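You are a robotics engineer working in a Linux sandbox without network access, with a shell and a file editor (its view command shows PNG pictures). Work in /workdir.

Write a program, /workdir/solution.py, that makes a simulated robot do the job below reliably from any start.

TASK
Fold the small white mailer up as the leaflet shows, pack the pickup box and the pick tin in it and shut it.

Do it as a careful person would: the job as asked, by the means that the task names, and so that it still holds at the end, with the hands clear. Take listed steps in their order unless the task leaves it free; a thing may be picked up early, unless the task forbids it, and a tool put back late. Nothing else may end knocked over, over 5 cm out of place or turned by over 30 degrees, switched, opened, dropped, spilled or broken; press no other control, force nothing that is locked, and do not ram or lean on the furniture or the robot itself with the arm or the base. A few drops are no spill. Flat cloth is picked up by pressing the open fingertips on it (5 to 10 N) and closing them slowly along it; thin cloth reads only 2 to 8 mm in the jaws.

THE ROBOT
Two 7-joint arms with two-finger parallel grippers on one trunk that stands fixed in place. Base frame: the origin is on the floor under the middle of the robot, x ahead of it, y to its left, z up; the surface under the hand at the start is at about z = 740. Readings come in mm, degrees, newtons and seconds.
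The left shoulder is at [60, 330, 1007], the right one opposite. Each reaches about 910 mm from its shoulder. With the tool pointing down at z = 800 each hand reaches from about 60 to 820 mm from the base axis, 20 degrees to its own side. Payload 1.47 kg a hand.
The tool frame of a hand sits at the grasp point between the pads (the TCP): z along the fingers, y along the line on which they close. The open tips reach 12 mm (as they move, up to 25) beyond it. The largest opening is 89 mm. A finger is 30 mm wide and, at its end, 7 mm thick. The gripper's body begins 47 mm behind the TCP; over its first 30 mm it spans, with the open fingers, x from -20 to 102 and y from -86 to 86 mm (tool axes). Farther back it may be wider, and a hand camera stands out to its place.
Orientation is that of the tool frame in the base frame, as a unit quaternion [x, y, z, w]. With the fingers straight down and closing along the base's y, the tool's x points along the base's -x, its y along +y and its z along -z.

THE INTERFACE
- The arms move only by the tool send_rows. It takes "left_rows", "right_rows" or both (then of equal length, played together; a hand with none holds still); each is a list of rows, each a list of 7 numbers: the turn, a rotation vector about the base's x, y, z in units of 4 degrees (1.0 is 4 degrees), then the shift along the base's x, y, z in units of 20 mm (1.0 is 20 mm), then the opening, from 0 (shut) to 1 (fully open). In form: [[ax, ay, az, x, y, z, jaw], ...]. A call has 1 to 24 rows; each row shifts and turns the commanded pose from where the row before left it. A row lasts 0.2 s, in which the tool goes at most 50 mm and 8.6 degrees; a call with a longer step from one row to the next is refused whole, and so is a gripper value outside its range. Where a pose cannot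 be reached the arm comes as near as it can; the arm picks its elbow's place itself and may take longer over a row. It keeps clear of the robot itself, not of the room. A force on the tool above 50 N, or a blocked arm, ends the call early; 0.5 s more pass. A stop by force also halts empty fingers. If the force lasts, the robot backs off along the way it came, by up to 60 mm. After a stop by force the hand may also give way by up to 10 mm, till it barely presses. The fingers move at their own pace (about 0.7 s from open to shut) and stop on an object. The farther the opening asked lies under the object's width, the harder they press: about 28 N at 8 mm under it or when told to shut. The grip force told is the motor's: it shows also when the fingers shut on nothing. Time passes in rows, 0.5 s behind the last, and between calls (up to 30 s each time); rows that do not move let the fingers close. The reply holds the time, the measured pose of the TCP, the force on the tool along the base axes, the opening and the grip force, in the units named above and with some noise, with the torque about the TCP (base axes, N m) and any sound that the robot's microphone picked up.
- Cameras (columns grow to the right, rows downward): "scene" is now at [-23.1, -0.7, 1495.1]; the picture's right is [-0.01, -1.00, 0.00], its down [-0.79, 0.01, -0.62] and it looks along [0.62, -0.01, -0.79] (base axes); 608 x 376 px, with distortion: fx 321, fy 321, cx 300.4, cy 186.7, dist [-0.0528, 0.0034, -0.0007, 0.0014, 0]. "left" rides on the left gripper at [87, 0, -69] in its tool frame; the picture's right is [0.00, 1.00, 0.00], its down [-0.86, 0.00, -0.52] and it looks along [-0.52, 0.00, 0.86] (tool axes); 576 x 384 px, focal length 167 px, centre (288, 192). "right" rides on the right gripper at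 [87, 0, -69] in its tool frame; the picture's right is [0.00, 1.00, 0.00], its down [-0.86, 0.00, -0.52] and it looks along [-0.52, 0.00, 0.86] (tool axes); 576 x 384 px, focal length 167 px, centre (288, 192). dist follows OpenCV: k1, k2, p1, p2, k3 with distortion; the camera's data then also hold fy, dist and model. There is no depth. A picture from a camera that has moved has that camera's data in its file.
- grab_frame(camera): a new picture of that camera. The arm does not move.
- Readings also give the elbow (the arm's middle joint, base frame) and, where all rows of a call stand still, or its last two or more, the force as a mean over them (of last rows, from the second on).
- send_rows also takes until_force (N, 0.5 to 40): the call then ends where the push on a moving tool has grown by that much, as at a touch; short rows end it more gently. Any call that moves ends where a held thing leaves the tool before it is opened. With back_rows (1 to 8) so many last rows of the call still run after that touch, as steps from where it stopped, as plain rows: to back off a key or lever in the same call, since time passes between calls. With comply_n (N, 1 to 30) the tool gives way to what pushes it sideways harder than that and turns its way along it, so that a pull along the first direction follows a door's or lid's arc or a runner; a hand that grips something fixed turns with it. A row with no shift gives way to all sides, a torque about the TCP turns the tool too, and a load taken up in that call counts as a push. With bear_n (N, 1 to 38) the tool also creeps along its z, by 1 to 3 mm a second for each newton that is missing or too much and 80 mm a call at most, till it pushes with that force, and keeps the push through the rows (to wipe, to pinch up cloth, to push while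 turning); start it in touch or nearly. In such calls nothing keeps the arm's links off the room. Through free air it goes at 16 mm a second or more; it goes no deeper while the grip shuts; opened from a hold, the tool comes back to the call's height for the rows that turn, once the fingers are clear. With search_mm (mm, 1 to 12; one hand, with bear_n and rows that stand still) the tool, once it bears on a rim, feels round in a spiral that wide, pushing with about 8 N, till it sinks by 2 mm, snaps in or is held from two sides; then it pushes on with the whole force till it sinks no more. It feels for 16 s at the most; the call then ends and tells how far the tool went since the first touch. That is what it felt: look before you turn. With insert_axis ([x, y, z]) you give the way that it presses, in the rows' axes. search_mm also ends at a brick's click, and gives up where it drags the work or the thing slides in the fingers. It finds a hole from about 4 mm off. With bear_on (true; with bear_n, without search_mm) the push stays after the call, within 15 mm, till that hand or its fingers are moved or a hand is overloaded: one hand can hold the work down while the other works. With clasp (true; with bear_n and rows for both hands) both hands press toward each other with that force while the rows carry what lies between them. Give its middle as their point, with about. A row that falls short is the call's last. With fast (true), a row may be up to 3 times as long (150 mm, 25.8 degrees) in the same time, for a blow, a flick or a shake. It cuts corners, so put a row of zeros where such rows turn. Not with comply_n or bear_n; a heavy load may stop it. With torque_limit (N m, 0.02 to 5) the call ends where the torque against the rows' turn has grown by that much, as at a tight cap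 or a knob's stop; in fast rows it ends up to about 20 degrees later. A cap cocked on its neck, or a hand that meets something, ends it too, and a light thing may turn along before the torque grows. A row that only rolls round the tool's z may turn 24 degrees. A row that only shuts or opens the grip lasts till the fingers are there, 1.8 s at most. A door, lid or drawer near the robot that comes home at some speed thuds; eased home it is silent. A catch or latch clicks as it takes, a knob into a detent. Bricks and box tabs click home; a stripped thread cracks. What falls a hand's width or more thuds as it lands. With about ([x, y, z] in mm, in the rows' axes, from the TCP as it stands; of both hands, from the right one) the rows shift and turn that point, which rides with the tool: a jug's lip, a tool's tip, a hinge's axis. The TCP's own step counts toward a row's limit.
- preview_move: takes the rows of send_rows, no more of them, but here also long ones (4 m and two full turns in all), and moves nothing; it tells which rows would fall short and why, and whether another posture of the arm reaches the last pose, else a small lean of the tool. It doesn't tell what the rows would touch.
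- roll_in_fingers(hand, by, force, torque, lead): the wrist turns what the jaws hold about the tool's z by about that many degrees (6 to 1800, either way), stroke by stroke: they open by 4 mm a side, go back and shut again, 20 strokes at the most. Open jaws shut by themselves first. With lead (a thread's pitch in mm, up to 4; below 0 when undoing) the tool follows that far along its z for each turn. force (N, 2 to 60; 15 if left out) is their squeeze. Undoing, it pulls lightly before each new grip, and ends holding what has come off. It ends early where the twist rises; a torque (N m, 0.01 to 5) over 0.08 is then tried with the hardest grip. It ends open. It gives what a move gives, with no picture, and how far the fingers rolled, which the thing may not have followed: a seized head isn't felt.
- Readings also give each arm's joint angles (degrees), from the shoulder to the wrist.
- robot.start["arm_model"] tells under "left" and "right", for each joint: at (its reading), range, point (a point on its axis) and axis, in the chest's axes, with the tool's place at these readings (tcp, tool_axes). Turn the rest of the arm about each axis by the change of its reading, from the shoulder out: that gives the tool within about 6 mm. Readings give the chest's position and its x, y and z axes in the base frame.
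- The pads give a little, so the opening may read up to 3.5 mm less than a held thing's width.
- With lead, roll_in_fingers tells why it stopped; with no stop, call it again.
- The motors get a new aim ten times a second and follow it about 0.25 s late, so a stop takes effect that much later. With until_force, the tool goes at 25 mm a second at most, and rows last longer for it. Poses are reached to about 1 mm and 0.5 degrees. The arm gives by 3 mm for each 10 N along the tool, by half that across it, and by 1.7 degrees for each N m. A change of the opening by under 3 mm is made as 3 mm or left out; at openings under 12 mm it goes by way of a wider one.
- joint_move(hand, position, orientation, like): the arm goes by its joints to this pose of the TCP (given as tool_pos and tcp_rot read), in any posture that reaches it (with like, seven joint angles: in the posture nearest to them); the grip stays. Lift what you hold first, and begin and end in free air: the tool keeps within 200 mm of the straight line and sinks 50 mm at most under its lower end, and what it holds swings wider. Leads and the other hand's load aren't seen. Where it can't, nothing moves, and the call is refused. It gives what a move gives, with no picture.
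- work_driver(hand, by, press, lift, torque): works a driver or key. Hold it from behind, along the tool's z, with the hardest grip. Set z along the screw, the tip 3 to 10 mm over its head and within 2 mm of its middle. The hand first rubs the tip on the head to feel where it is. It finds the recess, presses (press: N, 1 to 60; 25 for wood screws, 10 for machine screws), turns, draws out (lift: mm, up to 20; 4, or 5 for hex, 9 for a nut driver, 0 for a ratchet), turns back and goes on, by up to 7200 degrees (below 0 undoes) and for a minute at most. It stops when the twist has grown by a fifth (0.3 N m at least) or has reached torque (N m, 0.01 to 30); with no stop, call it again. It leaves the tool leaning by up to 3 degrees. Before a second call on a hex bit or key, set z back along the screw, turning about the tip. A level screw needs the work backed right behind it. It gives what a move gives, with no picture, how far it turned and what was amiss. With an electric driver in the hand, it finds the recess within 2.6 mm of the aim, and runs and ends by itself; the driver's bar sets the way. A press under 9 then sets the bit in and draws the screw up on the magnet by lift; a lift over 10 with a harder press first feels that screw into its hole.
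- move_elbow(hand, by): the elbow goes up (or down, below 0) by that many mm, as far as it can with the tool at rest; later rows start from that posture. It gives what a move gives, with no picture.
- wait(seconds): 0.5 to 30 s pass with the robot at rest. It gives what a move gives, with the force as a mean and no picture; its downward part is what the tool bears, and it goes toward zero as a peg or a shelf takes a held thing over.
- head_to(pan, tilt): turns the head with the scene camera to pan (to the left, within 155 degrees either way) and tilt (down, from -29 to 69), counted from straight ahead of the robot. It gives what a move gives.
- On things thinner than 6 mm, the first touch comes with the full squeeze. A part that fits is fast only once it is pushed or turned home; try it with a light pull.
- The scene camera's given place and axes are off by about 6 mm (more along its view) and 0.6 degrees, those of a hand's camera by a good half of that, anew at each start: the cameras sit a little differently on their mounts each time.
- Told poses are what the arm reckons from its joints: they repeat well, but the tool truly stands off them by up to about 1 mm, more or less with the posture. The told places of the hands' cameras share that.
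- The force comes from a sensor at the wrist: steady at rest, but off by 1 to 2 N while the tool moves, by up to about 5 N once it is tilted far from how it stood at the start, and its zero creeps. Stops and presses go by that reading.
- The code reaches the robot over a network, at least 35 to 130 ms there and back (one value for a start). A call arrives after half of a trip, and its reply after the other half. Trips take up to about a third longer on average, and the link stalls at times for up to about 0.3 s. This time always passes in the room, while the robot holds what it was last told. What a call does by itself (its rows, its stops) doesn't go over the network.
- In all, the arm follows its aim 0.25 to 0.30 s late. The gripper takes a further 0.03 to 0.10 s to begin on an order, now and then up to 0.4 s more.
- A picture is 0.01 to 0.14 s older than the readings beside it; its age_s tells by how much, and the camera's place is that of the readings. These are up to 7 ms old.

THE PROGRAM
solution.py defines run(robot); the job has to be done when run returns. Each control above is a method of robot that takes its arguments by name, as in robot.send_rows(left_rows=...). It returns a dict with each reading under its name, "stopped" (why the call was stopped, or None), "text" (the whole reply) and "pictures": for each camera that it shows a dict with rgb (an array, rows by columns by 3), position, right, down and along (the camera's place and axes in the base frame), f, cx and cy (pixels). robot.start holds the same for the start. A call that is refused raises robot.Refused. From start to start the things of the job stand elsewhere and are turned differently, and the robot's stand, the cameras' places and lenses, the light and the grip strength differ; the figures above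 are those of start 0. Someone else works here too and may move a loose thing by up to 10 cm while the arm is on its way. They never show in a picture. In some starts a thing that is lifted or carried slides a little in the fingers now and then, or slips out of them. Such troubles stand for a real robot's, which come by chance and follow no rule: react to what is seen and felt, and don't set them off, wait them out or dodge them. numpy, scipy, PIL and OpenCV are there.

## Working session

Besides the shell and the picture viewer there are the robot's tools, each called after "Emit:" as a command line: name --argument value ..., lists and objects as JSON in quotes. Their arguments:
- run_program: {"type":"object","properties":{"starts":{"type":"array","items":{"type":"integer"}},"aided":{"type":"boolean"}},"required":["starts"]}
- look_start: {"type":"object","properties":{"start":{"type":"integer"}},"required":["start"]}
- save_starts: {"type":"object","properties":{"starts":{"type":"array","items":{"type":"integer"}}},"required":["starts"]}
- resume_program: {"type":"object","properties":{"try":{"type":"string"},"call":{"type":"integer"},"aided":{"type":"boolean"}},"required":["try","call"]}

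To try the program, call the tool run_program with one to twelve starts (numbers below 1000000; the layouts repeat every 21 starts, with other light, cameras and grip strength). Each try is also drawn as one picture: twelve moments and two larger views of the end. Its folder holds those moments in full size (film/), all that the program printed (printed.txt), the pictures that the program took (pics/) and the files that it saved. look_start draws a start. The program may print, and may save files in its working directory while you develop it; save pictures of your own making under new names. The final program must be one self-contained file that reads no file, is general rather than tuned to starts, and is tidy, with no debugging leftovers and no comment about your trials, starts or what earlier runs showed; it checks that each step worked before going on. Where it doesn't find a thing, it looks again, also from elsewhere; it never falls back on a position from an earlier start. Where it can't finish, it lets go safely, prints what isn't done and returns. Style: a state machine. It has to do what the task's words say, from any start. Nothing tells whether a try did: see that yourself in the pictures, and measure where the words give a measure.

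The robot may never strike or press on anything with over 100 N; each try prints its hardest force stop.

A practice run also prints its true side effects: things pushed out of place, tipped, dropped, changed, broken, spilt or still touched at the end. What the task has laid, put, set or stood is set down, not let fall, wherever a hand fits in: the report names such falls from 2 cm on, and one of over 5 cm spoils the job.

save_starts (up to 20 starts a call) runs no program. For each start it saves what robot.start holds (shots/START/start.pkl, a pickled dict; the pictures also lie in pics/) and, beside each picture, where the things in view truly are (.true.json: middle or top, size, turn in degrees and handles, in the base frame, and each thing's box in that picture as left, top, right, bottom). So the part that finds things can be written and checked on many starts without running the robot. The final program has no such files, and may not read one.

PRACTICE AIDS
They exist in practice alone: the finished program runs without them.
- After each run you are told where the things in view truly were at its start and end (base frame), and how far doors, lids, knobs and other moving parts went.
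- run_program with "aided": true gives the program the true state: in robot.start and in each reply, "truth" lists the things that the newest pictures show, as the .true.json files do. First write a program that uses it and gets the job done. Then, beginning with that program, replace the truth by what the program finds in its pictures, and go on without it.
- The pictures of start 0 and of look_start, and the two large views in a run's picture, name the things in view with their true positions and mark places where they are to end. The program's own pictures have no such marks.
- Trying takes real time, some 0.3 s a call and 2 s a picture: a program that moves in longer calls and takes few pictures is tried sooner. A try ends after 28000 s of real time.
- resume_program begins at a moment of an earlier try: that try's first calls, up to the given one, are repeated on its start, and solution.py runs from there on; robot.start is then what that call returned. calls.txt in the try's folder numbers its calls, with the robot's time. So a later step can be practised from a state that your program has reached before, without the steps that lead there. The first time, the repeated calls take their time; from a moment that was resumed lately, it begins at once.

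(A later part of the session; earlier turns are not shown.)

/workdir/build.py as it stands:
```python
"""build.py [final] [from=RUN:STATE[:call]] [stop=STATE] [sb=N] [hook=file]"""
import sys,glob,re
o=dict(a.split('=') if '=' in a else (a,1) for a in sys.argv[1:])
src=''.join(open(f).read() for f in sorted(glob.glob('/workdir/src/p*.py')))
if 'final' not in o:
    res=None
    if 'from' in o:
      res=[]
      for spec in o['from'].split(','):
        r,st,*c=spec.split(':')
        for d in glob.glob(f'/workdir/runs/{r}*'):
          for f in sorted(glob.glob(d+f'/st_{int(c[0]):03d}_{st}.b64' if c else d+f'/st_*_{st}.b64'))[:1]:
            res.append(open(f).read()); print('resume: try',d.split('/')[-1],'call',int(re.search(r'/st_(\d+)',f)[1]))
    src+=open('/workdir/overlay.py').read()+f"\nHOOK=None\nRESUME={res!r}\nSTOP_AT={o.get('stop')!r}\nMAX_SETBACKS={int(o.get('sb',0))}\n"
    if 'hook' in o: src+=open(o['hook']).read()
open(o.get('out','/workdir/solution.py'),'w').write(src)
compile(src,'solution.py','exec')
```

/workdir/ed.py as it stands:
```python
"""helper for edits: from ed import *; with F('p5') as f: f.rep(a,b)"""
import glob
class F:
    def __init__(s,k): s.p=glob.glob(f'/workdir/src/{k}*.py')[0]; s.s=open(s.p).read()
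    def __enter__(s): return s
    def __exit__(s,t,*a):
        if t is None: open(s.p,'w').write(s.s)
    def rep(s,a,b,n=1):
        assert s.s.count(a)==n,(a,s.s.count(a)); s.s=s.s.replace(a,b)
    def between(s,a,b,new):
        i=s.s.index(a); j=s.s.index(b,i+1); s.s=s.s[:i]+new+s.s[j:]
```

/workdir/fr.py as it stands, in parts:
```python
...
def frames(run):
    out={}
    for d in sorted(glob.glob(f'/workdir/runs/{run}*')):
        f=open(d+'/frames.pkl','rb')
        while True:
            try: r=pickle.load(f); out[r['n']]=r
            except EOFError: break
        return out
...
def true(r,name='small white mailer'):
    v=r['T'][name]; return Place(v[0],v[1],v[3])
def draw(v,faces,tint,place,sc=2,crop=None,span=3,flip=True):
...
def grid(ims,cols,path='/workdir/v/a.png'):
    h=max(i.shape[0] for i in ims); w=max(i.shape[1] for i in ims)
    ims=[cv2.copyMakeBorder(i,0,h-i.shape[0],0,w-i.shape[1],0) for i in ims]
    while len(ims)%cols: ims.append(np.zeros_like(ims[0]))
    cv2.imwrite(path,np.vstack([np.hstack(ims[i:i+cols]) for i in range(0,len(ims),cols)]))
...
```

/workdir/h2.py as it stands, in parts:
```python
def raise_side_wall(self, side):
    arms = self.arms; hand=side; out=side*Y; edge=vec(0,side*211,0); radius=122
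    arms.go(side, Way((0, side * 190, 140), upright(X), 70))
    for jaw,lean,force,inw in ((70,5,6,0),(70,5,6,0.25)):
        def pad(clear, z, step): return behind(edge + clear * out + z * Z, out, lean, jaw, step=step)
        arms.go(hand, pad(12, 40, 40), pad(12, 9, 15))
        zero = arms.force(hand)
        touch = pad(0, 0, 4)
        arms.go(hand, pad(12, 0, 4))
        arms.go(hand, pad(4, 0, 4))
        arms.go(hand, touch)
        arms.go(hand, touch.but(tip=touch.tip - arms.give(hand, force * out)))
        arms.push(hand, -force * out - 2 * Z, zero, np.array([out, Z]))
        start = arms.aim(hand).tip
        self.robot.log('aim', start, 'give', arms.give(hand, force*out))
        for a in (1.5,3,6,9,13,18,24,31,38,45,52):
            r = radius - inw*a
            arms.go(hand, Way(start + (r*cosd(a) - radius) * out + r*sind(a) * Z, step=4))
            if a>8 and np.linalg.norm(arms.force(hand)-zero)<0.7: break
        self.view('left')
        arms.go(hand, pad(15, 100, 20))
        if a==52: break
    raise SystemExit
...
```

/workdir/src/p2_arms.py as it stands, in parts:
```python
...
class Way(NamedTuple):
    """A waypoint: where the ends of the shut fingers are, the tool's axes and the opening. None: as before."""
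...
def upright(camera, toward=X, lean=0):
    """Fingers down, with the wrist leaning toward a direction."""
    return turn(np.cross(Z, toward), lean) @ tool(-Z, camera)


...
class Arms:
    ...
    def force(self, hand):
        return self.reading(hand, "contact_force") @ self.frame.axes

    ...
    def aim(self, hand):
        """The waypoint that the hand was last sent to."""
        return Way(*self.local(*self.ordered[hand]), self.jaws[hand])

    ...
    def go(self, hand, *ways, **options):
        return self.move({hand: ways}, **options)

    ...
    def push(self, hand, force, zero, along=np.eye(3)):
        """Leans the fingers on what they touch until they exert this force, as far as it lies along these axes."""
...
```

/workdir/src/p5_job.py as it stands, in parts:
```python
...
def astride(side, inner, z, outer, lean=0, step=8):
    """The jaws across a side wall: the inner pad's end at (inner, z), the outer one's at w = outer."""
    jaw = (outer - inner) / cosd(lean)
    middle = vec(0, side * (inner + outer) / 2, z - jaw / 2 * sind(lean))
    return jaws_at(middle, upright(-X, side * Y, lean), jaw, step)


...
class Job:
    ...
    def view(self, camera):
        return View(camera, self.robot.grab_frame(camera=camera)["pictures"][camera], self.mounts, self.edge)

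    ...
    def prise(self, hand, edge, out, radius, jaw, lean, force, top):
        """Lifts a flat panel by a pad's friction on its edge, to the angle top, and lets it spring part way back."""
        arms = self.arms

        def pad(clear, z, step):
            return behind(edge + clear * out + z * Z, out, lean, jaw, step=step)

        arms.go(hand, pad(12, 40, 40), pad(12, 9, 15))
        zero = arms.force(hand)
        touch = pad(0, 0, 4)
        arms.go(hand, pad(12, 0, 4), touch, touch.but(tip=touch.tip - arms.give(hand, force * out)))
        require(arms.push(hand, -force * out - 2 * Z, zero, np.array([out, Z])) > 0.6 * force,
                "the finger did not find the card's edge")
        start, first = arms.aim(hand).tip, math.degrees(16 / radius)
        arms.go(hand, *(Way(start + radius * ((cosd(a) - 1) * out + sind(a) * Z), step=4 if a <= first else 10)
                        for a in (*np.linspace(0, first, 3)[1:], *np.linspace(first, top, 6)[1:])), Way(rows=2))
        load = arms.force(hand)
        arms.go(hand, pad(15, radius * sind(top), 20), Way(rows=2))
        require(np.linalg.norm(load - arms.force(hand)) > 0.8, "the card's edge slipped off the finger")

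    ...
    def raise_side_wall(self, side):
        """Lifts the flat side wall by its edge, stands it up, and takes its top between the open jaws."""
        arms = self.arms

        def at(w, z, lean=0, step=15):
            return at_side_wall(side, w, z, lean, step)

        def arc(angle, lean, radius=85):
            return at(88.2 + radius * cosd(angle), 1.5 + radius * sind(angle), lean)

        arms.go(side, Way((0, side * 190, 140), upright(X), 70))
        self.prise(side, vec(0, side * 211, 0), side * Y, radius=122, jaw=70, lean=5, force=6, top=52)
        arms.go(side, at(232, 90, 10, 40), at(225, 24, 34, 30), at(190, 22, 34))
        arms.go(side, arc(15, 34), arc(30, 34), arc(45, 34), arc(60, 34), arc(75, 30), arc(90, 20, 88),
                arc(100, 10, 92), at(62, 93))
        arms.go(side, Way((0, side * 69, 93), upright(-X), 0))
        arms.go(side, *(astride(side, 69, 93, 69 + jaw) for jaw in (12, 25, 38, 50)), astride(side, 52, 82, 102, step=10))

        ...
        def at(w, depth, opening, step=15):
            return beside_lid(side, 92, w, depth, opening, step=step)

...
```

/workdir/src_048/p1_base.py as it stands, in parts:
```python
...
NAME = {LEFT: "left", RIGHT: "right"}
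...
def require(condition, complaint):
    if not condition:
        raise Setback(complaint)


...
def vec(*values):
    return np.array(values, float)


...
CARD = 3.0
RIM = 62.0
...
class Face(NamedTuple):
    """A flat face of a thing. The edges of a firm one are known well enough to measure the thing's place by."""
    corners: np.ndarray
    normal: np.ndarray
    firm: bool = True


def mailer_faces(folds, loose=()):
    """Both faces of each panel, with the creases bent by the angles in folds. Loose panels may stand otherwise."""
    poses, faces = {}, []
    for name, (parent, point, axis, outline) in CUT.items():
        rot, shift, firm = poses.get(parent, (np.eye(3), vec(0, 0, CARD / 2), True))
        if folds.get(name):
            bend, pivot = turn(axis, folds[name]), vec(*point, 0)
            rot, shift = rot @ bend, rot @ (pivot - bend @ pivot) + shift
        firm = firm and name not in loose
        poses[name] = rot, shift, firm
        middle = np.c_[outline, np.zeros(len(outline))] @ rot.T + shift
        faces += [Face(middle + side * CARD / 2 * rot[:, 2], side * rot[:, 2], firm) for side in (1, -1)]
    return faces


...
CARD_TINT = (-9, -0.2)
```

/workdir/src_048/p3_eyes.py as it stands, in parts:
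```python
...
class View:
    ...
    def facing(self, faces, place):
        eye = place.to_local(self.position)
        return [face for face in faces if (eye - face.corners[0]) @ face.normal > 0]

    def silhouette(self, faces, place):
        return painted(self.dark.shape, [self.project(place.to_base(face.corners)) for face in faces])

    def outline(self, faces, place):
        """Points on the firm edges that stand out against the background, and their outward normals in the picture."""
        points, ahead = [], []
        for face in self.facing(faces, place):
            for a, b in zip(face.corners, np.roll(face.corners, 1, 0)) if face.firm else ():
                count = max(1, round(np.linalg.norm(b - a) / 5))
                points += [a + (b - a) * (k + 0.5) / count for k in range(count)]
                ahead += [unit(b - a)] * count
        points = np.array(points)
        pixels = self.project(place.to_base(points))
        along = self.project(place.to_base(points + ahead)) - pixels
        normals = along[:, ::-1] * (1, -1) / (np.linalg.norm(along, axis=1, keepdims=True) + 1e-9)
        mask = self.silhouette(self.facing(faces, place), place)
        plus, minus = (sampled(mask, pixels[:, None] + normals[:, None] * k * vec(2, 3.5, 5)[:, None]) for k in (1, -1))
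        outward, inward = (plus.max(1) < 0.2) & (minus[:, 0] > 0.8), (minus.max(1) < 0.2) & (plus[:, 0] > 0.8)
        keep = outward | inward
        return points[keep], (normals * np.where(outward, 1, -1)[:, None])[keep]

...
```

Emit:
resume_program --try "048_start0" --call 109 --aided true

```text
start 0: the program ran to its end; ended at 240 s after 46 calls; force stops 0; side effects: pk box is still touched; picture: runs/051_start0/film.png
truly, at the start (base frame, mm): small white mailer middle [568.0, -66.0, 741.0], turned -94.0 degrees; pickup box middle [579.0, 262.0, 749.0], turned -73.0 degrees; small white mailer inside top [572.0, -66.0, 743.0], turned -94.0 degrees; pick tin middle [594.0, -343.0, 748.0], turned -3.0 degrees; small white mailer right inner wall middle [555.0, -248.0, 741.0], turned to 0.0 degrees (shut 90.0, open 0.0); small white mailer right wall top middle [557.0, -216.0, 741.0], turned to 0.0 degrees (shut 90.0, open 0.0); small white mailer right outer wall middle [560.0, -183.0, 741.0], turned to -0.0 degrees (shut 90.0, open 0.0); small white mailer right front ear middle [478.0, -168.0, 741.0], turned to -0.0 degrees (shut 90.0, open 0.0); small white mailer right back ear middle [642.0, -180.0, 741.0], turned to 0.0 degrees (shut 90.0, open 0.0); small white mailer front wall middle [485.0, -59.0, 741.0], turned to 0.0 degrees (shut 90.0, open 0.0); small white mailer right lid wing middle [726.0, -176.0, 741.0], turned to 0.0 degrees (shut 90.0, open 0.0); small white mailer back wall middle [652.0, -72.0, 741.0], turned to -0.0 degrees (shut 90.0, open 0.0); small white mailer lid middle [733.0, -78.0, 741.0], turned to -0.0 degrees (shut 90.0, open 0.0); lamp jewel middle [448.0, -230.0, 585.0], turned -90.0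 degrees; small white mailer left front ear middle [494.0, 49.0, 741.0], turned to -0.0 degrees (shut 90.0, open 0.0); amplifier chassis middle [520.0, 455.0, 624.0], turned -90.0 degrees
truly, at the end (base frame, mm): small white mailer middle [493.0, -45.0, 741.0], turned -90.0 degrees; pickup box middle [579.0, 262.0, 749.0], turned -73.0 degrees; small white mailer inside top [497.0, -45.0, 743.0], turned -90.0 degrees; small white mailer right front ear middle [454.0, -134.0, 775.0], turned to 78.8 degrees (shut 90.0, open 0.0); small white mailer right back ear middle [539.0, -135.0, 777.0], turned to 76.6 degrees (shut 90.0, open 0.0); small white mailer front wall middle [431.0, -45.0, 770.0], turned to 74.6 degrees (shut 90.0, open 0.0); small white mailer back wall middle [560.0, -45.0, 768.0], turned to 62.7 degrees (shut 90.0, open 0.0); small white mailer right outer wall middle [493.0, -163.0, 742.0], turned to 0.1 degrees (shut 90.0, open 0.0); small white mailer left inner wall middle [492.0, 138.0, 749.0], turned to -1.6 degrees (shut 90.0, open 0.0); small white mailer right wall top middle [493.0, -196.0, 742.0], turned to 0.0 degrees (shut 90.0, open 0.0); small white mailer left wall top middle [492.0, 106.0, 742.0], turned to 12.3 degrees (shut 90.0, open 0.0); small white mailer left front ear middle [454.0, 44.0, 775.0], turned to 80.8 degrees (shut 90.0, open 0.0); small white mailer left back ear middle [539.0, 44.0, 777.0], turned to 80.2 degrees (shut 90.0, open 0.0); small white mailer lid middle [609.0, -44.0, 833.0], turned to -14.4 degrees (shut 90.0, open 0.0); small white mailer left outer wall middle [492.0, 73.0, 742.0], turned to 0.1 degrees (shut 90.0, open 0.0); small white mailer right inner wall middle [493.0, -228.0, 742.0],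 turned to 0.0 degrees (shut 90.0, open 0.0)
truly, parts that move: small white mailer right inner wall turns from 90 (shut) to 0 (open) degrees: 0 at the start, 0 to 0 on the way, 0 at the end; small white mailer right wall top turns from 90 (shut) to 0 (open) degrees: 0 at the start, 0 to 0 on the way, 0 at the end; small white mailer right outer wall turns from 90 (shut) to 0 (open) degrees: -0 at the start, -0 to 0.1 on the way, 0.1 at the end; small white mailer right front ear turns from 90 (shut) to 0 (open) degrees: -0 at the start, -0 to 78.8 on the way, 78.8 at the end; small white mailer right back ear turns from 90 (shut) to 0 (open) degrees: 0 at the start, 0 to 76.7 on the way, 76.6 at the end; small white mailer front wall turns from 90 (shut) to 0 (open) degrees: 0 at the start, 0 to 74.7 on the way, 74.6 at the end; small white mailer right lid wing turns from 90 (shut) to 0 (open) degrees: 0 at the start, 0 to 0 on the way, 0 at the end; small white mailer back wall turns from 90 (shut) to 0 (open) degrees: -0 at the start, -0 to 62.7 on the way, 62.7 at the end
end t 239.5 calls 155 T=-1 L=-14 B=63 F=75 lbe=80 rbe=77 rfe=79 lfe=81 li=-2 lt=12 lo=0
```

```bash
cd /workdir; sed -n '/left_wall.*raise/,$p' runs/051*/log.txt | sed 's/|r [^#]*//; s/left_wall:[0-9]*>raise_side_wall//' | cut -c1-190
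```

```text
123 203.7 :1601  |L -0.3,189.9,139.4 F-0.2,-0.0,0.2 w70.0 # 
124 205.5 :1604  |L -0.1,187.6,5.8 F-0.4,-0.0,0.6 w70.5 # 
125 206.9 :1607  |L -0.4,187.3,-1.6 F-2.8,1.0,5.3 w70.8 # 
126 208.0 :1608  |L 0.4,181.5,-1.9 F-1.0,2.7,5.3 w71.2 # 
127 208.8 :1609  |L 0.0,176.1,-1.4 F-0.6,2.3,4.3 w70.8 # 
128 209.8 :1610  |L -0.0,175.5,-2.1 F0.4,7.5,3.4 w72.0 # 
129 210.6 :1611  |L -0.1,175.7,-2.0 F1.1,6.5,2.0 w71.5 # 
aim [ -0.3 171.8  -2. ] give [ 0.9  5.  -0.9]
130 211.4 :1616  |L -0.2,175.6,0.1 F0.5,6.1,0.3 w71.2 # 
131 212.3 :1616  |L -0.0,175.3,3.4 F0.8,5.9,0.4 w71.2 # li=2 lt=2
132 213.3 :1616  |L -0.1,174.7,9.9 F0.5,5.6,0.8 w71.2 # li=4 lt=4 lo=2
133 214.3 :1616  |L -0.0,173.4,16.0 F0.4,5.1,0.7 w71.2 # li=6 lt=6 lo=3
134 215.5 :1616  |L 0.0,171.3,24.3 F0.1,5.1,1.1 w71.2 # li=8 lt=8 lo=5
135 216.8 :1616  |L -0.3,168.1,35.1 F-0.0,4.0,1.0 w70.8 # li=9 lt=10 lo=8
136 218.2 :1616  |L -0.3,162.9,47.2 F0.4,3.4,0.7 w70.8 # li=11 lt=12 lo=13
137 219.6 :1616  |L -0.5,154.2,60.4 F-0.0,0.2,0.3 w70.5 # lt=0 li=0 lo=0
138 219.6 :1618 left # 
139 220.9 :1619  |L -0.6,191.1,96.7 F-0.1,0.5,0.2 w70.5 # 
140 222.5 :1604  |L -0.2,187.5,6.0 F-0.0,0.3,0.6 w70.5 # 
141 223.8 :1607  |L -0.4,187.6,-1.5 F-1.2,0.1,4.0 w70.5 # 
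142 224.8 :1608  |L -0.3,180.7,-1.5 F-0.5,2.1,3.5 w70.8 # 
143 225.6 :1609  |L -0.1,177.3,-1.7 F-0.7,2.9,5.0 w71.2 # 
144 226.6 :1610  |L -0.0,175.3,-2.0 F0.9,6.9,3.1 w71.5 # 
aim [ -0.9 170.6  -2.2] give [ 0.9  5.  -0.9]
145 227.4 :1616  |L -0.3,175.3,0.1 F1.4,7.3,0.7 w71.5 # M@493,-45,741,0,0 lo=2
146 228.3 :1616  |L -0.6,174.9,3.2 F0.1,7.1,0.5 w71.5 # lt=1 lo=2
147 229.3 :1616  |L -0.6,174.3,8.8 F-0.0,8.3,0.8 w71.5 # li=4 lt=4
148 230.3 :1616  |L -0.7,172.1,15.7 F-0.0,7.8,1.5 w71.5 # li=8 lt=9 lo=1
149 231.5 :1616  |L -0.5,169.2,23.8 F-0.5,7.2,1.8 w71.5 # li=13 lt=13
150 232.8 :1616  |L -0.8,164.4,33.9 F-0.5,5.7,1.8 w71.5 # li=15 lt=20 lo=2
151 234.2 :1616  |L -0.6,157.4,44.7 F-0.4,4.4,1.9 w71.2 # lt=28 lo=3
152 235.6 :1616  |L -0.8,148.4,56.7 F-0.0,2.8,1.3 w70.8 # lt=35 lo=7
153 237.2 :1616  |L -1.2,137.3,67.0 F-0.0,0.3,0.3 w70.5 # lt=12 lo=0 li=-2
154 237.2 :1618 left # 
155 239.5 :1619  |L -0.4,191.1,97.1 F0.0,0.0,0.3 w70.5 # 
```

```bash
cd /workdir
python3 - <<'E'
from ed import *
with F('p5') as f:
    f.rep("-force * out - 2 * Z, zero, np.array([out, Z])) > 0.6 * force","-force * out - 3 * Z, zero, np.array([out, Z])) > 0.6 * force")
    f.rep("        require(arms.push(hand, -force * out - 3 * Z, zero, np.array([out, Z])) > 0.6 * force,\n                \"the finger did not find the card's edge\")\n",
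          "        arms.push(hand, -force * out - 3 * Z, zero, np.array([out, Z]))\n        require((arms.force(hand) - zero) @ out > 0.6 * force, \"the finger did not find the card's edge\")\n")
    f.between("        arms.go(side, Way((0, side * 190, 140), upright(X), 70))","        arms.go(side, *(astride(side, 69, 93, 69 + jaw)",'''        # Ears that stand out would jam the wall, so both fingers push them in once more.
        arms.go(side, Way((0, side * 150, 25), upright(side * Y), 36), Way((0, side * 84, 25), step=15),
                Way((0, side * 150, 40)), Way((0, side * 240, 130), upright(X), 0))
        arms.go(side, at(225, 130, step=40), at(219, 8, step=40))
        zero = arms.force(side)
        arms.go(side, at(219, -1.5, step=4), at(206, -1.5, step=4))
        arms.push(side, vec(0, -side * 9, -6), zero, np.array([Y, Z]))
        start = arms.aim(side).tip
        arms.go(side, Way(start + 11 * Z, step=3), Way(start + (0, -side * 1.5, 22), step=4))
        arms.go(side, at(199, 22, 34), at(190, 22, 34, 6), arc(15, 34), arc(30, 34), arc(45, 34), arc(60, 34),
                arc(75, 30), arc(90, 20, 88), arc(100, 10, 92), at(62, 93))
        arms.go(side, Way((0, side * 69, 93), upright(-X), 0))
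        self.view(NAME[side])
''')
E
python3 build.py from=048:LEFT_WALL
```

```text
resume: try 048_start16 call 132
resume: try 048_start9 call 132
resume: try 048_start0 call 109
```

Emit:
resume_program --try "048_start0" --call 109 --aided true

```text
start 0: the program ran to its end; ended at 268 s after 45 calls; force stops 0; side effects: none; picture: runs/052_start0/film.png
truly, at the start (base frame, mm): small white mailer middle [568.0, -66.0, 741.0], turned -94.0 degrees; pickup box middle [579.0, 262.0, 749.0], turned -73.0 degrees; small white mailer inside top [572.0, -66.0, 743.0], turned -94.0 degrees; pick tin middle [594.0, -343.0, 748.0], turned -3.0 degrees; small white mailer right inner wall middle [555.0, -248.0, 741.0], turned to 0.0 degrees (shut 90.0, open 0.0); small white mailer right wall top middle [557.0, -216.0, 741.0], turned to 0.0 degrees (shut 90.0, open 0.0); small white mailer right outer wall middle [560.0, -183.0, 741.0], turned to -0.0 degrees (shut 90.0, open 0.0); small white mailer right front ear middle [478.0, -168.0, 741.0], turned to -0.0 degrees (shut 90.0, open 0.0); small white mailer right back ear middle [642.0, -180.0, 741.0], turned to 0.0 degrees (shut 90.0, open 0.0); small white mailer front wall middle [485.0, -59.0, 741.0], turned to 0.0 degrees (shut 90.0, open 0.0); small white mailer right lid wing middle [726.0, -176.0, 741.0], turned to 0.0 degrees (shut 90.0, open 0.0); small white mailer back wall middle [652.0, -72.0, 741.0], turned to -0.0 degrees (shut 90.0, open 0.0); small white mailer lid middle [733.0, -78.0, 741.0], turned to -0.0 degrees (shut 90.0, open 0.0); lamp jewel middle [448.0, -230.0, 585.0], turned -90.0 degrees; small white mailer left front ear middle [494.0, 49.0,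 741.0], turned to -0.0 degrees (shut 90.0, open 0.0); amplifier chassis middle [520.0, 455.0, 624.0], turned -90.0 degrees
truly, at the end (base frame, mm): small white mailer middle [493.0, -46.0, 741.0], turned -90.0 degrees; pickup box middle [579.0, 262.0, 749.0], turned -73.0 degrees; small white mailer inside top [497.0, -46.0, 743.0], turned -90.0 degrees; pick tin middle [594.0, -343.0, 748.0], turned -3.0 degrees; small white mailer tuck flap middle [583.0, -47.0, 926.0], turned to -0.7 degrees (shut 90.0, open 0.0); small white mailer right lid wing middle [560.0, -145.0, 851.0], turned to -0.4 degrees (shut 90.0, open 0.0); small white mailer left lid wing middle [562.0, 52.0, 851.0], turned to 0.1 degrees (shut 90.0, open 0.0); small white mailer lid middle [561.0, -47.0, 851.0], turned to -16.7 degrees (shut 90.0, open 0.0); small white mailer left wall top middle [494.0, 39.0, 801.0], turned to 80.0 degrees (shut 90.0, open 0.0); small white mailer right back ear middle [524.0, -140.0, 769.0], turned to 69.3 degrees (shut 90.0, open 0.0); small white mailer right front ear middle [462.0, -139.0, 769.0], turned to 70.5 degrees (shut 90.0, open 0.0); small white mailer left inner wall middle [494.0, 35.0, 773.0], turned to 99.2 degrees (shut 90.0, open 0.0); small white mailer left outer wall middle [494.0, 42.0, 771.0], turned to 89.6 degrees (shut 90.0, open 0.0); small white mailer right wall top middle [492.0, -197.0, 742.0], turned to -0.0 degrees (shut 90.0, open 0.0); small white mailer right outer wall middle [492.0, -164.0, 742.0], turned to 0.4 degrees (shut 90.0, open 0.0); small white mailer right inner wall middle [492.0, -229.0, 742.0], turned to -0.0 degrees (shut 90.0, open 0.0)
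truly, parts that move: small white mailer right inner wall turns from 90 (shut) to 0 (open) degrees: 0 at the start, 0 to 0 on the way, -0 at the end; small white mailer right wall top turns from 90 (shut) to 0 (open) degrees: 0 at the start, 0 to 0 on the way, -0 at the end; small white mailer right outer wall turns from 90 (shut) to 0 (open) degrees: -0 at the start, -0 to 0.5 on the way, 0.4 at the end; small white mailer right front ear turns from 90 (shut) to 0 (open) degrees: -0 at the start, -0 to 80.3 on the way, 70.5 at the end; small white mailer right back ear turns from 90 (shut) to 0 (open) degrees: 0 at the start, 0 to 77.5 on the way, 69.3 at the end; small white mailer front wall turns from 90 (shut) to 0 (open) degrees: 0 at the start, 0 to 91.4 on the way, 91.1 at the end; small white mailer right lid wing turns from 90 (shut) to 0 (open) degrees: 0 at the start, -0.4 to 0 on the way, -0.4 at the end; small white mailer back wall turns from 90 (shut) to 0 (open) degrees: -0 at the start, -0 to 90.9 on the way, 90.8 at the end
call 152 LEFT_WALL: the mailer is not to be seen
stop before LEFT_WALL call 154 t 267.8 L=-17 B=90 F=91 lbe=90 rbe=69 rfe=70 lfe=90 li=99 lt=80 lo=89
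end t 267.8 calls 154 T=-1 L=-17 B=90 F=91 lbe=90 rbe=69 rfe=70 lfe=90 li=99 lt=80 lo=89
```

```bash
cd /workdir; python3 lg.py 052 122 | cut -c1-190
```

```text
##### 052_start0
   fit 0.88   locate: err 1.1,-1.2,-0.1 before 0.8,-0.8,-0.2
125 left_wall:1271>raise_side_wall:1220  |L 0,240,131 F-0,-0,0 |hF2,1,20 # F=74
128 left_wall:1271>raise_side_wall:1227  |L 0,224,20 F-0,8,1 |hF2,1,21 # M@493,-45,0,0 li=7 lt=8 lo=2
129 left_wall:1271>raise_side_wall:1228  |L 1,78,94 F-1,2,1 |hF-0,-4,22 # M@493,-49,0,0 li=10 lt=12 F=74 lo=96 lbe=103 lfe=113
130 left_wall:1271>raise_side_wall:1230  |L -0,69,94 F0,2,1 |hF-0,-4,22 # F=70 lo=98 lfe=114 lbe=106
132 left_wall:1271>raise_side_wall:1232  |L 0,77,81 F0,1,3 w50.0 |hF-0,-4,23 # li=13 lt=30 lo=99 F=68 lbe=110 lfe=118
133 left_wall:1277  |R 5,-86,46 F0,-0,10 w87.5 # lt=36 rbe=78 rfe=80 lo=96 lbe=108 B=70
134 left_wall:1279  |R -1,-86,45 F1,-0,4 w49.5 # M@493,-50,0,0 li=11 lt=45 rbe=77 rfe=79 lo=90 lbe=90 lfe=90 B=89
135 left_wall:1281>roll_inner_wall:1237  |L 0,72,11 F-0,-4,5 w30.5 |hF1,0,5 # li=60 lt=99 F=91
136 left_wall:1281>roll_inner_wall:1240  |L 1,81,12 F-0,-0,2 w15.5 # M@494,-47,0,0 li=101 lo=89 lt=72 rfe=74 rbe=72 F=91 >> stopped in row 5 (right hand): the held thing left the tool
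137 left_wall:1281>roll_inner_wall:1240  |L 1,81,12 F1,-1,5 w15.2 |R -1,-86,46 F-0,-0,8 w50.0 # li=102 B=90
138 left_wall:1281>roll_inner_wall:1241  |L 1,83,11 F0,0,6 w9.2 |hF1,1,7 # li=110 lt=70 rfe=75 rbe=73
142 left_wall:1281>roll_inner_wall:1245  |L 0,83,11 F6,-3,16 w9.2 |hF1,1,7 # li=110 lt=70
143 left_wall:1281>roll_inner_wall:1245  |L -1,84,9 F7,-4,18 w9.2 |hF0,0,7 # M@493,-47,0,0 li=102 lt=78
145 left_wall:1281>roll_inner_wall:1245  |L -1,84,9 F10,-5,24 w9.2 |hF0,1,7 # li=102 lt=79
147 left_wall:1281>roll_inner_wall:1248  |L 0,84,9 F-1,1,1 w9.2 |hF-0,1,8 # M@494,-46,742,0,1 li=100 lt=80 rfe=74 rbe=72 >> heard: click, click
148 left_wall:1281>roll_inner_wall:1250  |L 1,79,90 F-0,0,0 w40.5 |hF-0,0,7 # M@494,-46,742,0,0 li=99 L=-18
149 left_wall:1282  |R -0,-140,128 F0,1,0 # M@493,-46,0,0 L=-17 rbe=69 rfe=70
   fit 0.43   fit 0.40   fit 0.42!!!!! SETBACK the mailer is not to be seen
===== LEFT_WALL after call 154 L=-17 B=90 F=91 lbe=90 rbe=69 rfe=70 lfe=90 li=99 lt=80 lo=89
```

```bash
cd /workdir && sed -n '/^138 /,/^149 /p' runs/052*/log.txt | sed 's/left_wall:[0-9]*>roll_inner_wall//' | cut -c1-190; cat fr.py; cat ev.py
```

```text
138 248.9 :1241  |L 0.9,83.3,11.4 F0.1,0.2,5.5 w9.2 |r -1.4,-85.5,45.8 F0.9,0.7,6.7 w50.0 # li=110 lt=70 rfe=75 rbe=73
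139 249.8 :1245  |L 0.8,83.4,11.4 F3.0,-0.8,6.9 w9.2 |r -1.4,-85.5,45.8 F0.9,0.7,6.5 w50.0 # 
140 250.6 :1245  |L 0.7,83.4,11.3 F2.2,-1.1,11.9 w9.2 |r -1.5,-85.6,45.8 F0.9,0.3,6.7 w50.0 # 
141 251.5 :1245  |L 0.8,83.4,11.1 F4.2,-2.0,13.5 w9.2 |r -1.5,-85.6,45.8 F0.8,0.6,6.5 w49.5 # 
142 252.3 :1245  |L 0.5,83.4,10.8 F5.8,-2.9,16.5 w9.2 |r -1.5,-85.6,45.8 F0.9,0.7,6.6 w49.5 # li=110 lt=70
143 253.7 :1245  |L -0.6,83.7,8.9 F6.8,-3.8,18.4 w9.2 |r -1.8,-85.5,45.7 F0.5,0.5,6.8 w50.0 # M@493,-47,741,0,0 li=102 lt=78
144 254.5 :1245  |L -0.8,83.8,8.8 F7.7,-3.0,22.6 w9.2 |r -1.8,-85.4,45.7 F0.2,0.8,6.8 w49.5 # 
145 255.3 :1245  |L -0.9,83.9,8.7 F10.5,-5.1,23.7 w9.2 |r -1.8,-85.4,45.7 F0.3,0.9,6.8 w50.0 # li=102 lt=79
146 256.1 :1245  |L -1.2,84.1,8.5 F11.3,-4.9,28.5 w9.2 |r -1.8,-85.1,45.7 F0.3,1.0,6.6 w50.0 # 
147 257.5 :1248  |L 0.3,84.5,9.3 F-0.6,1.0,1.0 w9.2 |r -1.7,-84.9,46.2 F-0.0,1.1,7.7 w50.0 # M@494,-46,742,0,1 li=100 lt=80 rfe=74 rbe=72 >> heard: click, click
148 260.2 :1250  |L 0.7,79.0,89.7 F-0.0,0.1,0.0 w40.5 |r -1.8,-85.4,45.5 F-0.2,0.5,7.0 w50.0 # M@494,-46,742,0,0 li=99 L=-18
149 261.5 left_wall:1282  |R -0.3,-140.1,128.5 F0.5,0.8,0.2 w0.0 # M@493,-46,741,0,0 L=-17 rbe=69 rfe=70
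"""helpers to replay saved frames offline"""
import sys,glob,pickle
exec(''.join(open(f).read() for f in sorted(glob.glob('/workdir/src/p*.py'))))
np.set_printoptions(precision=1,suppress=True,linewidth=200)
def frames(run):
    out={}
    for d in sorted(glob.glob(f'/workdir/runs/{run}*')):
        f=open(d+'/frames.pkl','rb')
        while True:
            try: r=pickle.load(f); out[r['n']]=r
            except EOFError: break
        return out
def view(r): return View(r['camera'],r['pic'],dict(r['mounts']),r['edge'])
def true(r,name='small white mailer'):
    v=r['T'][name]; return Place(v[0],v[1],v[3])
def draw(v,faces,tint,place,sc=2,crop=None,span=3,flip=True):
    im=cv2.resize(v.picture['rgb'][...,::-1],None,fx=sc,fy=sc,interpolation=cv2.INTER_CUBIC)
    pts,n=v.outline(faces,place)
    px=v.project(place.to_base(pts)) if len(pts) else np.zeros((0,2))
    f=v.edges(px,n,tint,span) if len(pts) else []
    for p,k,e in zip(px,n,f):
        q=tuple(((p+.5)*sc).astype(int))
        cv2.circle(im,q,1,(255,0,0) if np.isinf(e) else (0,0,255) if np.isnan(e) else (0,255,0) if abs(e)<1.3 else (0,255,255),-1)
    if crop:
        c=((v.project(place.to_base(vec(0,0,8))[None])[0])*sc).astype(int); im=cv2.copyMakeBorder(im,*[2000]*4,0)
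        im=im[c[1]+2000-crop:c[1]+2000+crop,c[0]+2000-crop:c[0]+2000+crop]
    return im[::-1,::-1].copy() if flip and v.camera!='scene' else im
def grid(ims,cols,path='/workdir/v/a.png'):
    h=max(i.shape[0] for i in ims); w=max(i.shape[1] for i in ims)
    ims=[cv2.copyMakeBorder(i,0,h-i.shape[0],0,w-i.shape[1],0) for i in ims]
    while len(ims)%cols: ims.append(np.zeros_like(ims[0]))
    cv2.imwrite(path,np.vstack([np.hstack(ims[i:i+cols]) for i in range(0,len(ims),cols)]))
def recs(run):
    f=open(sorted(glob.glob(f'/workdir/runs/{run}*'))[0]+'/rec.pkl','rb'); out={}
    while True:
        try: r=pickle.load(f); out[r[0]]=r[1:]
        except EOFError: return out
exec(open('/workdir/fr.py').read())
def err(p,t): return np.r_[t.to_local(vec(p.x,p.y,TABLE))[:2],wrap(p.yaw-t.yaw)]
for run in sys.argv[1:]:
    F=frames(run); mounts={c:np.zeros(6) for c in('scene','left','right')}; N=sorted(F)
    V=lambda n:View(F[n]['camera'],F[n]['pic'],mounts,F[n]['edge'])
    t=true(F[N[4]]); p,s=fit([V(n) for n in N[:5]],mailer_faces({}),CARD_TINT,Place(t.x+5,t.y-5,t.yaw),calibrate=True)
    print(run,err(p,t),'%.2f'%s,mounts['left'],mounts['right'])
    i=5
    while i<len(N):
        g=[N[i]]; i+=1
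        while i<len(N) and N[i]==g[-1]+1: g.append(N[i]); i+=1
        r=F[g[0]]
        if any('pick' in w for w in r['where']):
            for it in (BOX,TIN):
                if it.name in r['T']:
                    t=true(r,it.name)
                    if np.linalg.norm(np.array(r['pic']['position'][:2])-t[:2])<120:
                        p,s=fit([V(g[0])],it.faces,it.tint,t); print('  ',g,it.name,err(p,t),'%.2f'%s)
            continue
        t=true(r); p,s=fit([V(n) for n in g],mailer_faces(r['folds'],r['loose']),CARD_TINT,Place(*r['mailer']))
        print('  ',g,r['where'][0],err(p,t),'%.2f'%s)
```

```bash
cd /workdir && cat > vf.py <<'E'
"""vf.py RUN n n ... [t]: draw frames with the model at the true place (t: with true folds)"""
exec(open('/workdir/fr.py').read())
K={'F':'front','B':'back','L':'lid','T':'flap'}
for c,s in (('l',1),('r',-1)):
    K.update({c+'fe':('front ear',s),c+'be':('back ear',s),c+'w':('wing',s),c+'o':('outer',s),c+'t':('top',s),c+'i':('inner',s)})
def tf(r): return {K[k]:v for k,v in r['A'].items()}
if __name__=='__main__':
    ims=[]; F=None
    for a in sys.argv[1:]:
        if a=='t': continue
        if a[0]=='0' and len(a)>=3: F=frames(a); continue
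        r=F[int(a)]; v=view(r)
        ims.append(draw(v,mailer_faces(tf(r) if 't' in sys.argv else r['folds'],r['loose']),CARD_TINT,true(r),sc=1.6))
    grid(ims,2)
E
python3 vf.py 052 131 151 048_start9 168 169 175 162
```

```text
(no output)
```

View /workdir/v/a.png

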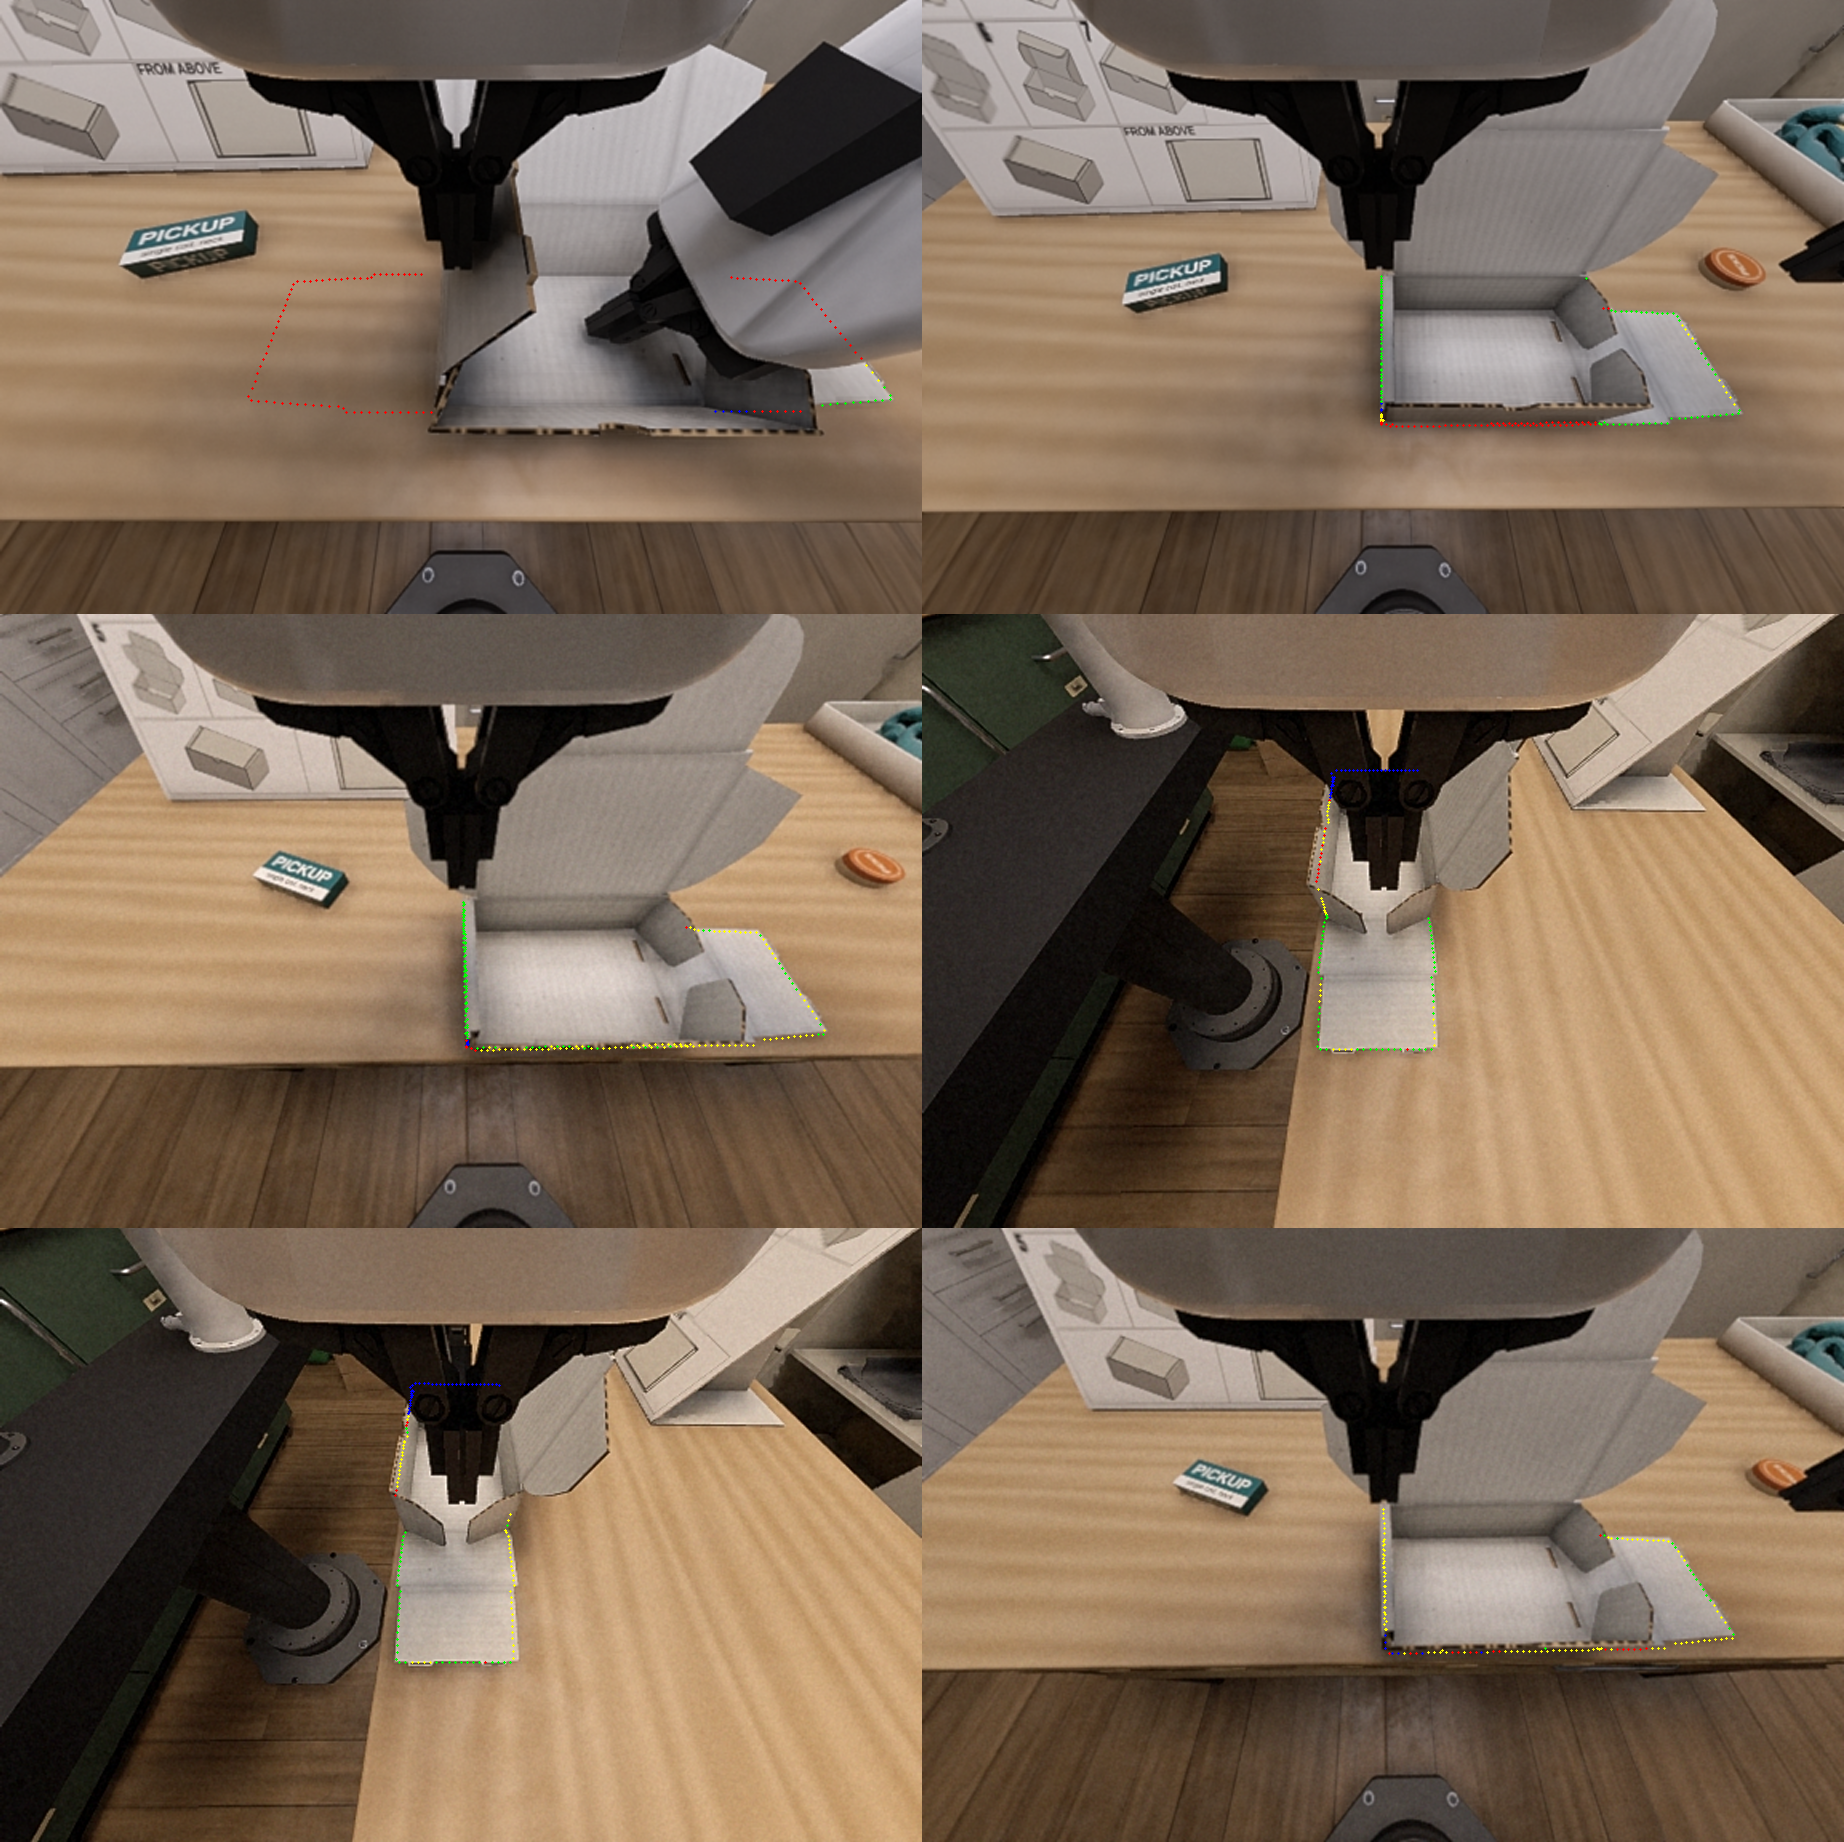

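```bash
cd /workdir && python3 ev.py 048_start0 048_start16 048_start9 > /tmp/ev_old.txt 2>&1; python3 - <<'E'
from ed import *
with F('p1') as f:
    f.rep('''    """A flat face of a thing. The edges of a firm one are known well enough to measure the thing's place by."""
    corners: np.ndarray
    normal: np.ndarray
    firm: bool = True
''','''    """A flat face of a thing."""
    corners: np.ndarray
    normal: np.ndarray
    firm: bool = True  # Its edges are known well enough to measure the thing's place by.
    plain: bool = True  # It shows the thing's own tint, not the glow of the table.
''')
    f.rep('''        faces += [Face(middle + side * CARD / 2 * rot[:, 2], side * rot[:, 2], firm) for side in (1, -1)]
''','''        for normal in (rot[:, 2], -rot[:, 2]):
            plain = normal[2] > 0.5 or normal @ (middle.mean(0) - RIM / 2 * Z) < 0
            faces += [Face(middle + side * CARD / 2 * normal, normal, firm, plain) for side in ((1,) if plain else (1, -1))]
''')
with F('p3') as f:
    f.rep('''        return [face for face in faces if (eye - face.corners[0]) @ face.normal > 0]
''','''        return sorted((face for face in faces if (eye - face.corners[0]) @ face.normal > 0),
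                      key=lambda face: -np.linalg.norm(eye - face.corners.mean(0)))
''')
    f.rep('''        points, ahead = [], []
        for face in self.facing(faces, place):
''','''        points, ahead, mask = [], [], np.zeros(self.dark.shape)
        for face in self.facing(faces, place):
            mask[self.silhouette([face], place) > 0] = face.plain
''')
    f.rep('''        mask = self.silhouette(self.facing(faces, place), place)
''','')
E
python3 ev.py 048_start0 048_start16 048_start9 > /tmp/ev_new.txt 2>&1; paste <(cut -c1-75 /tmp/ev_old.txt) <(sed 's/.*\] [a-z_]*:[0-9]* //' /tmp/ev_new.txt | cut -c1-50) | column -t -s$'\t'; python3 vf.py 052 131 151 048_start9 168 169
```

```text
bash: column: command not found
```

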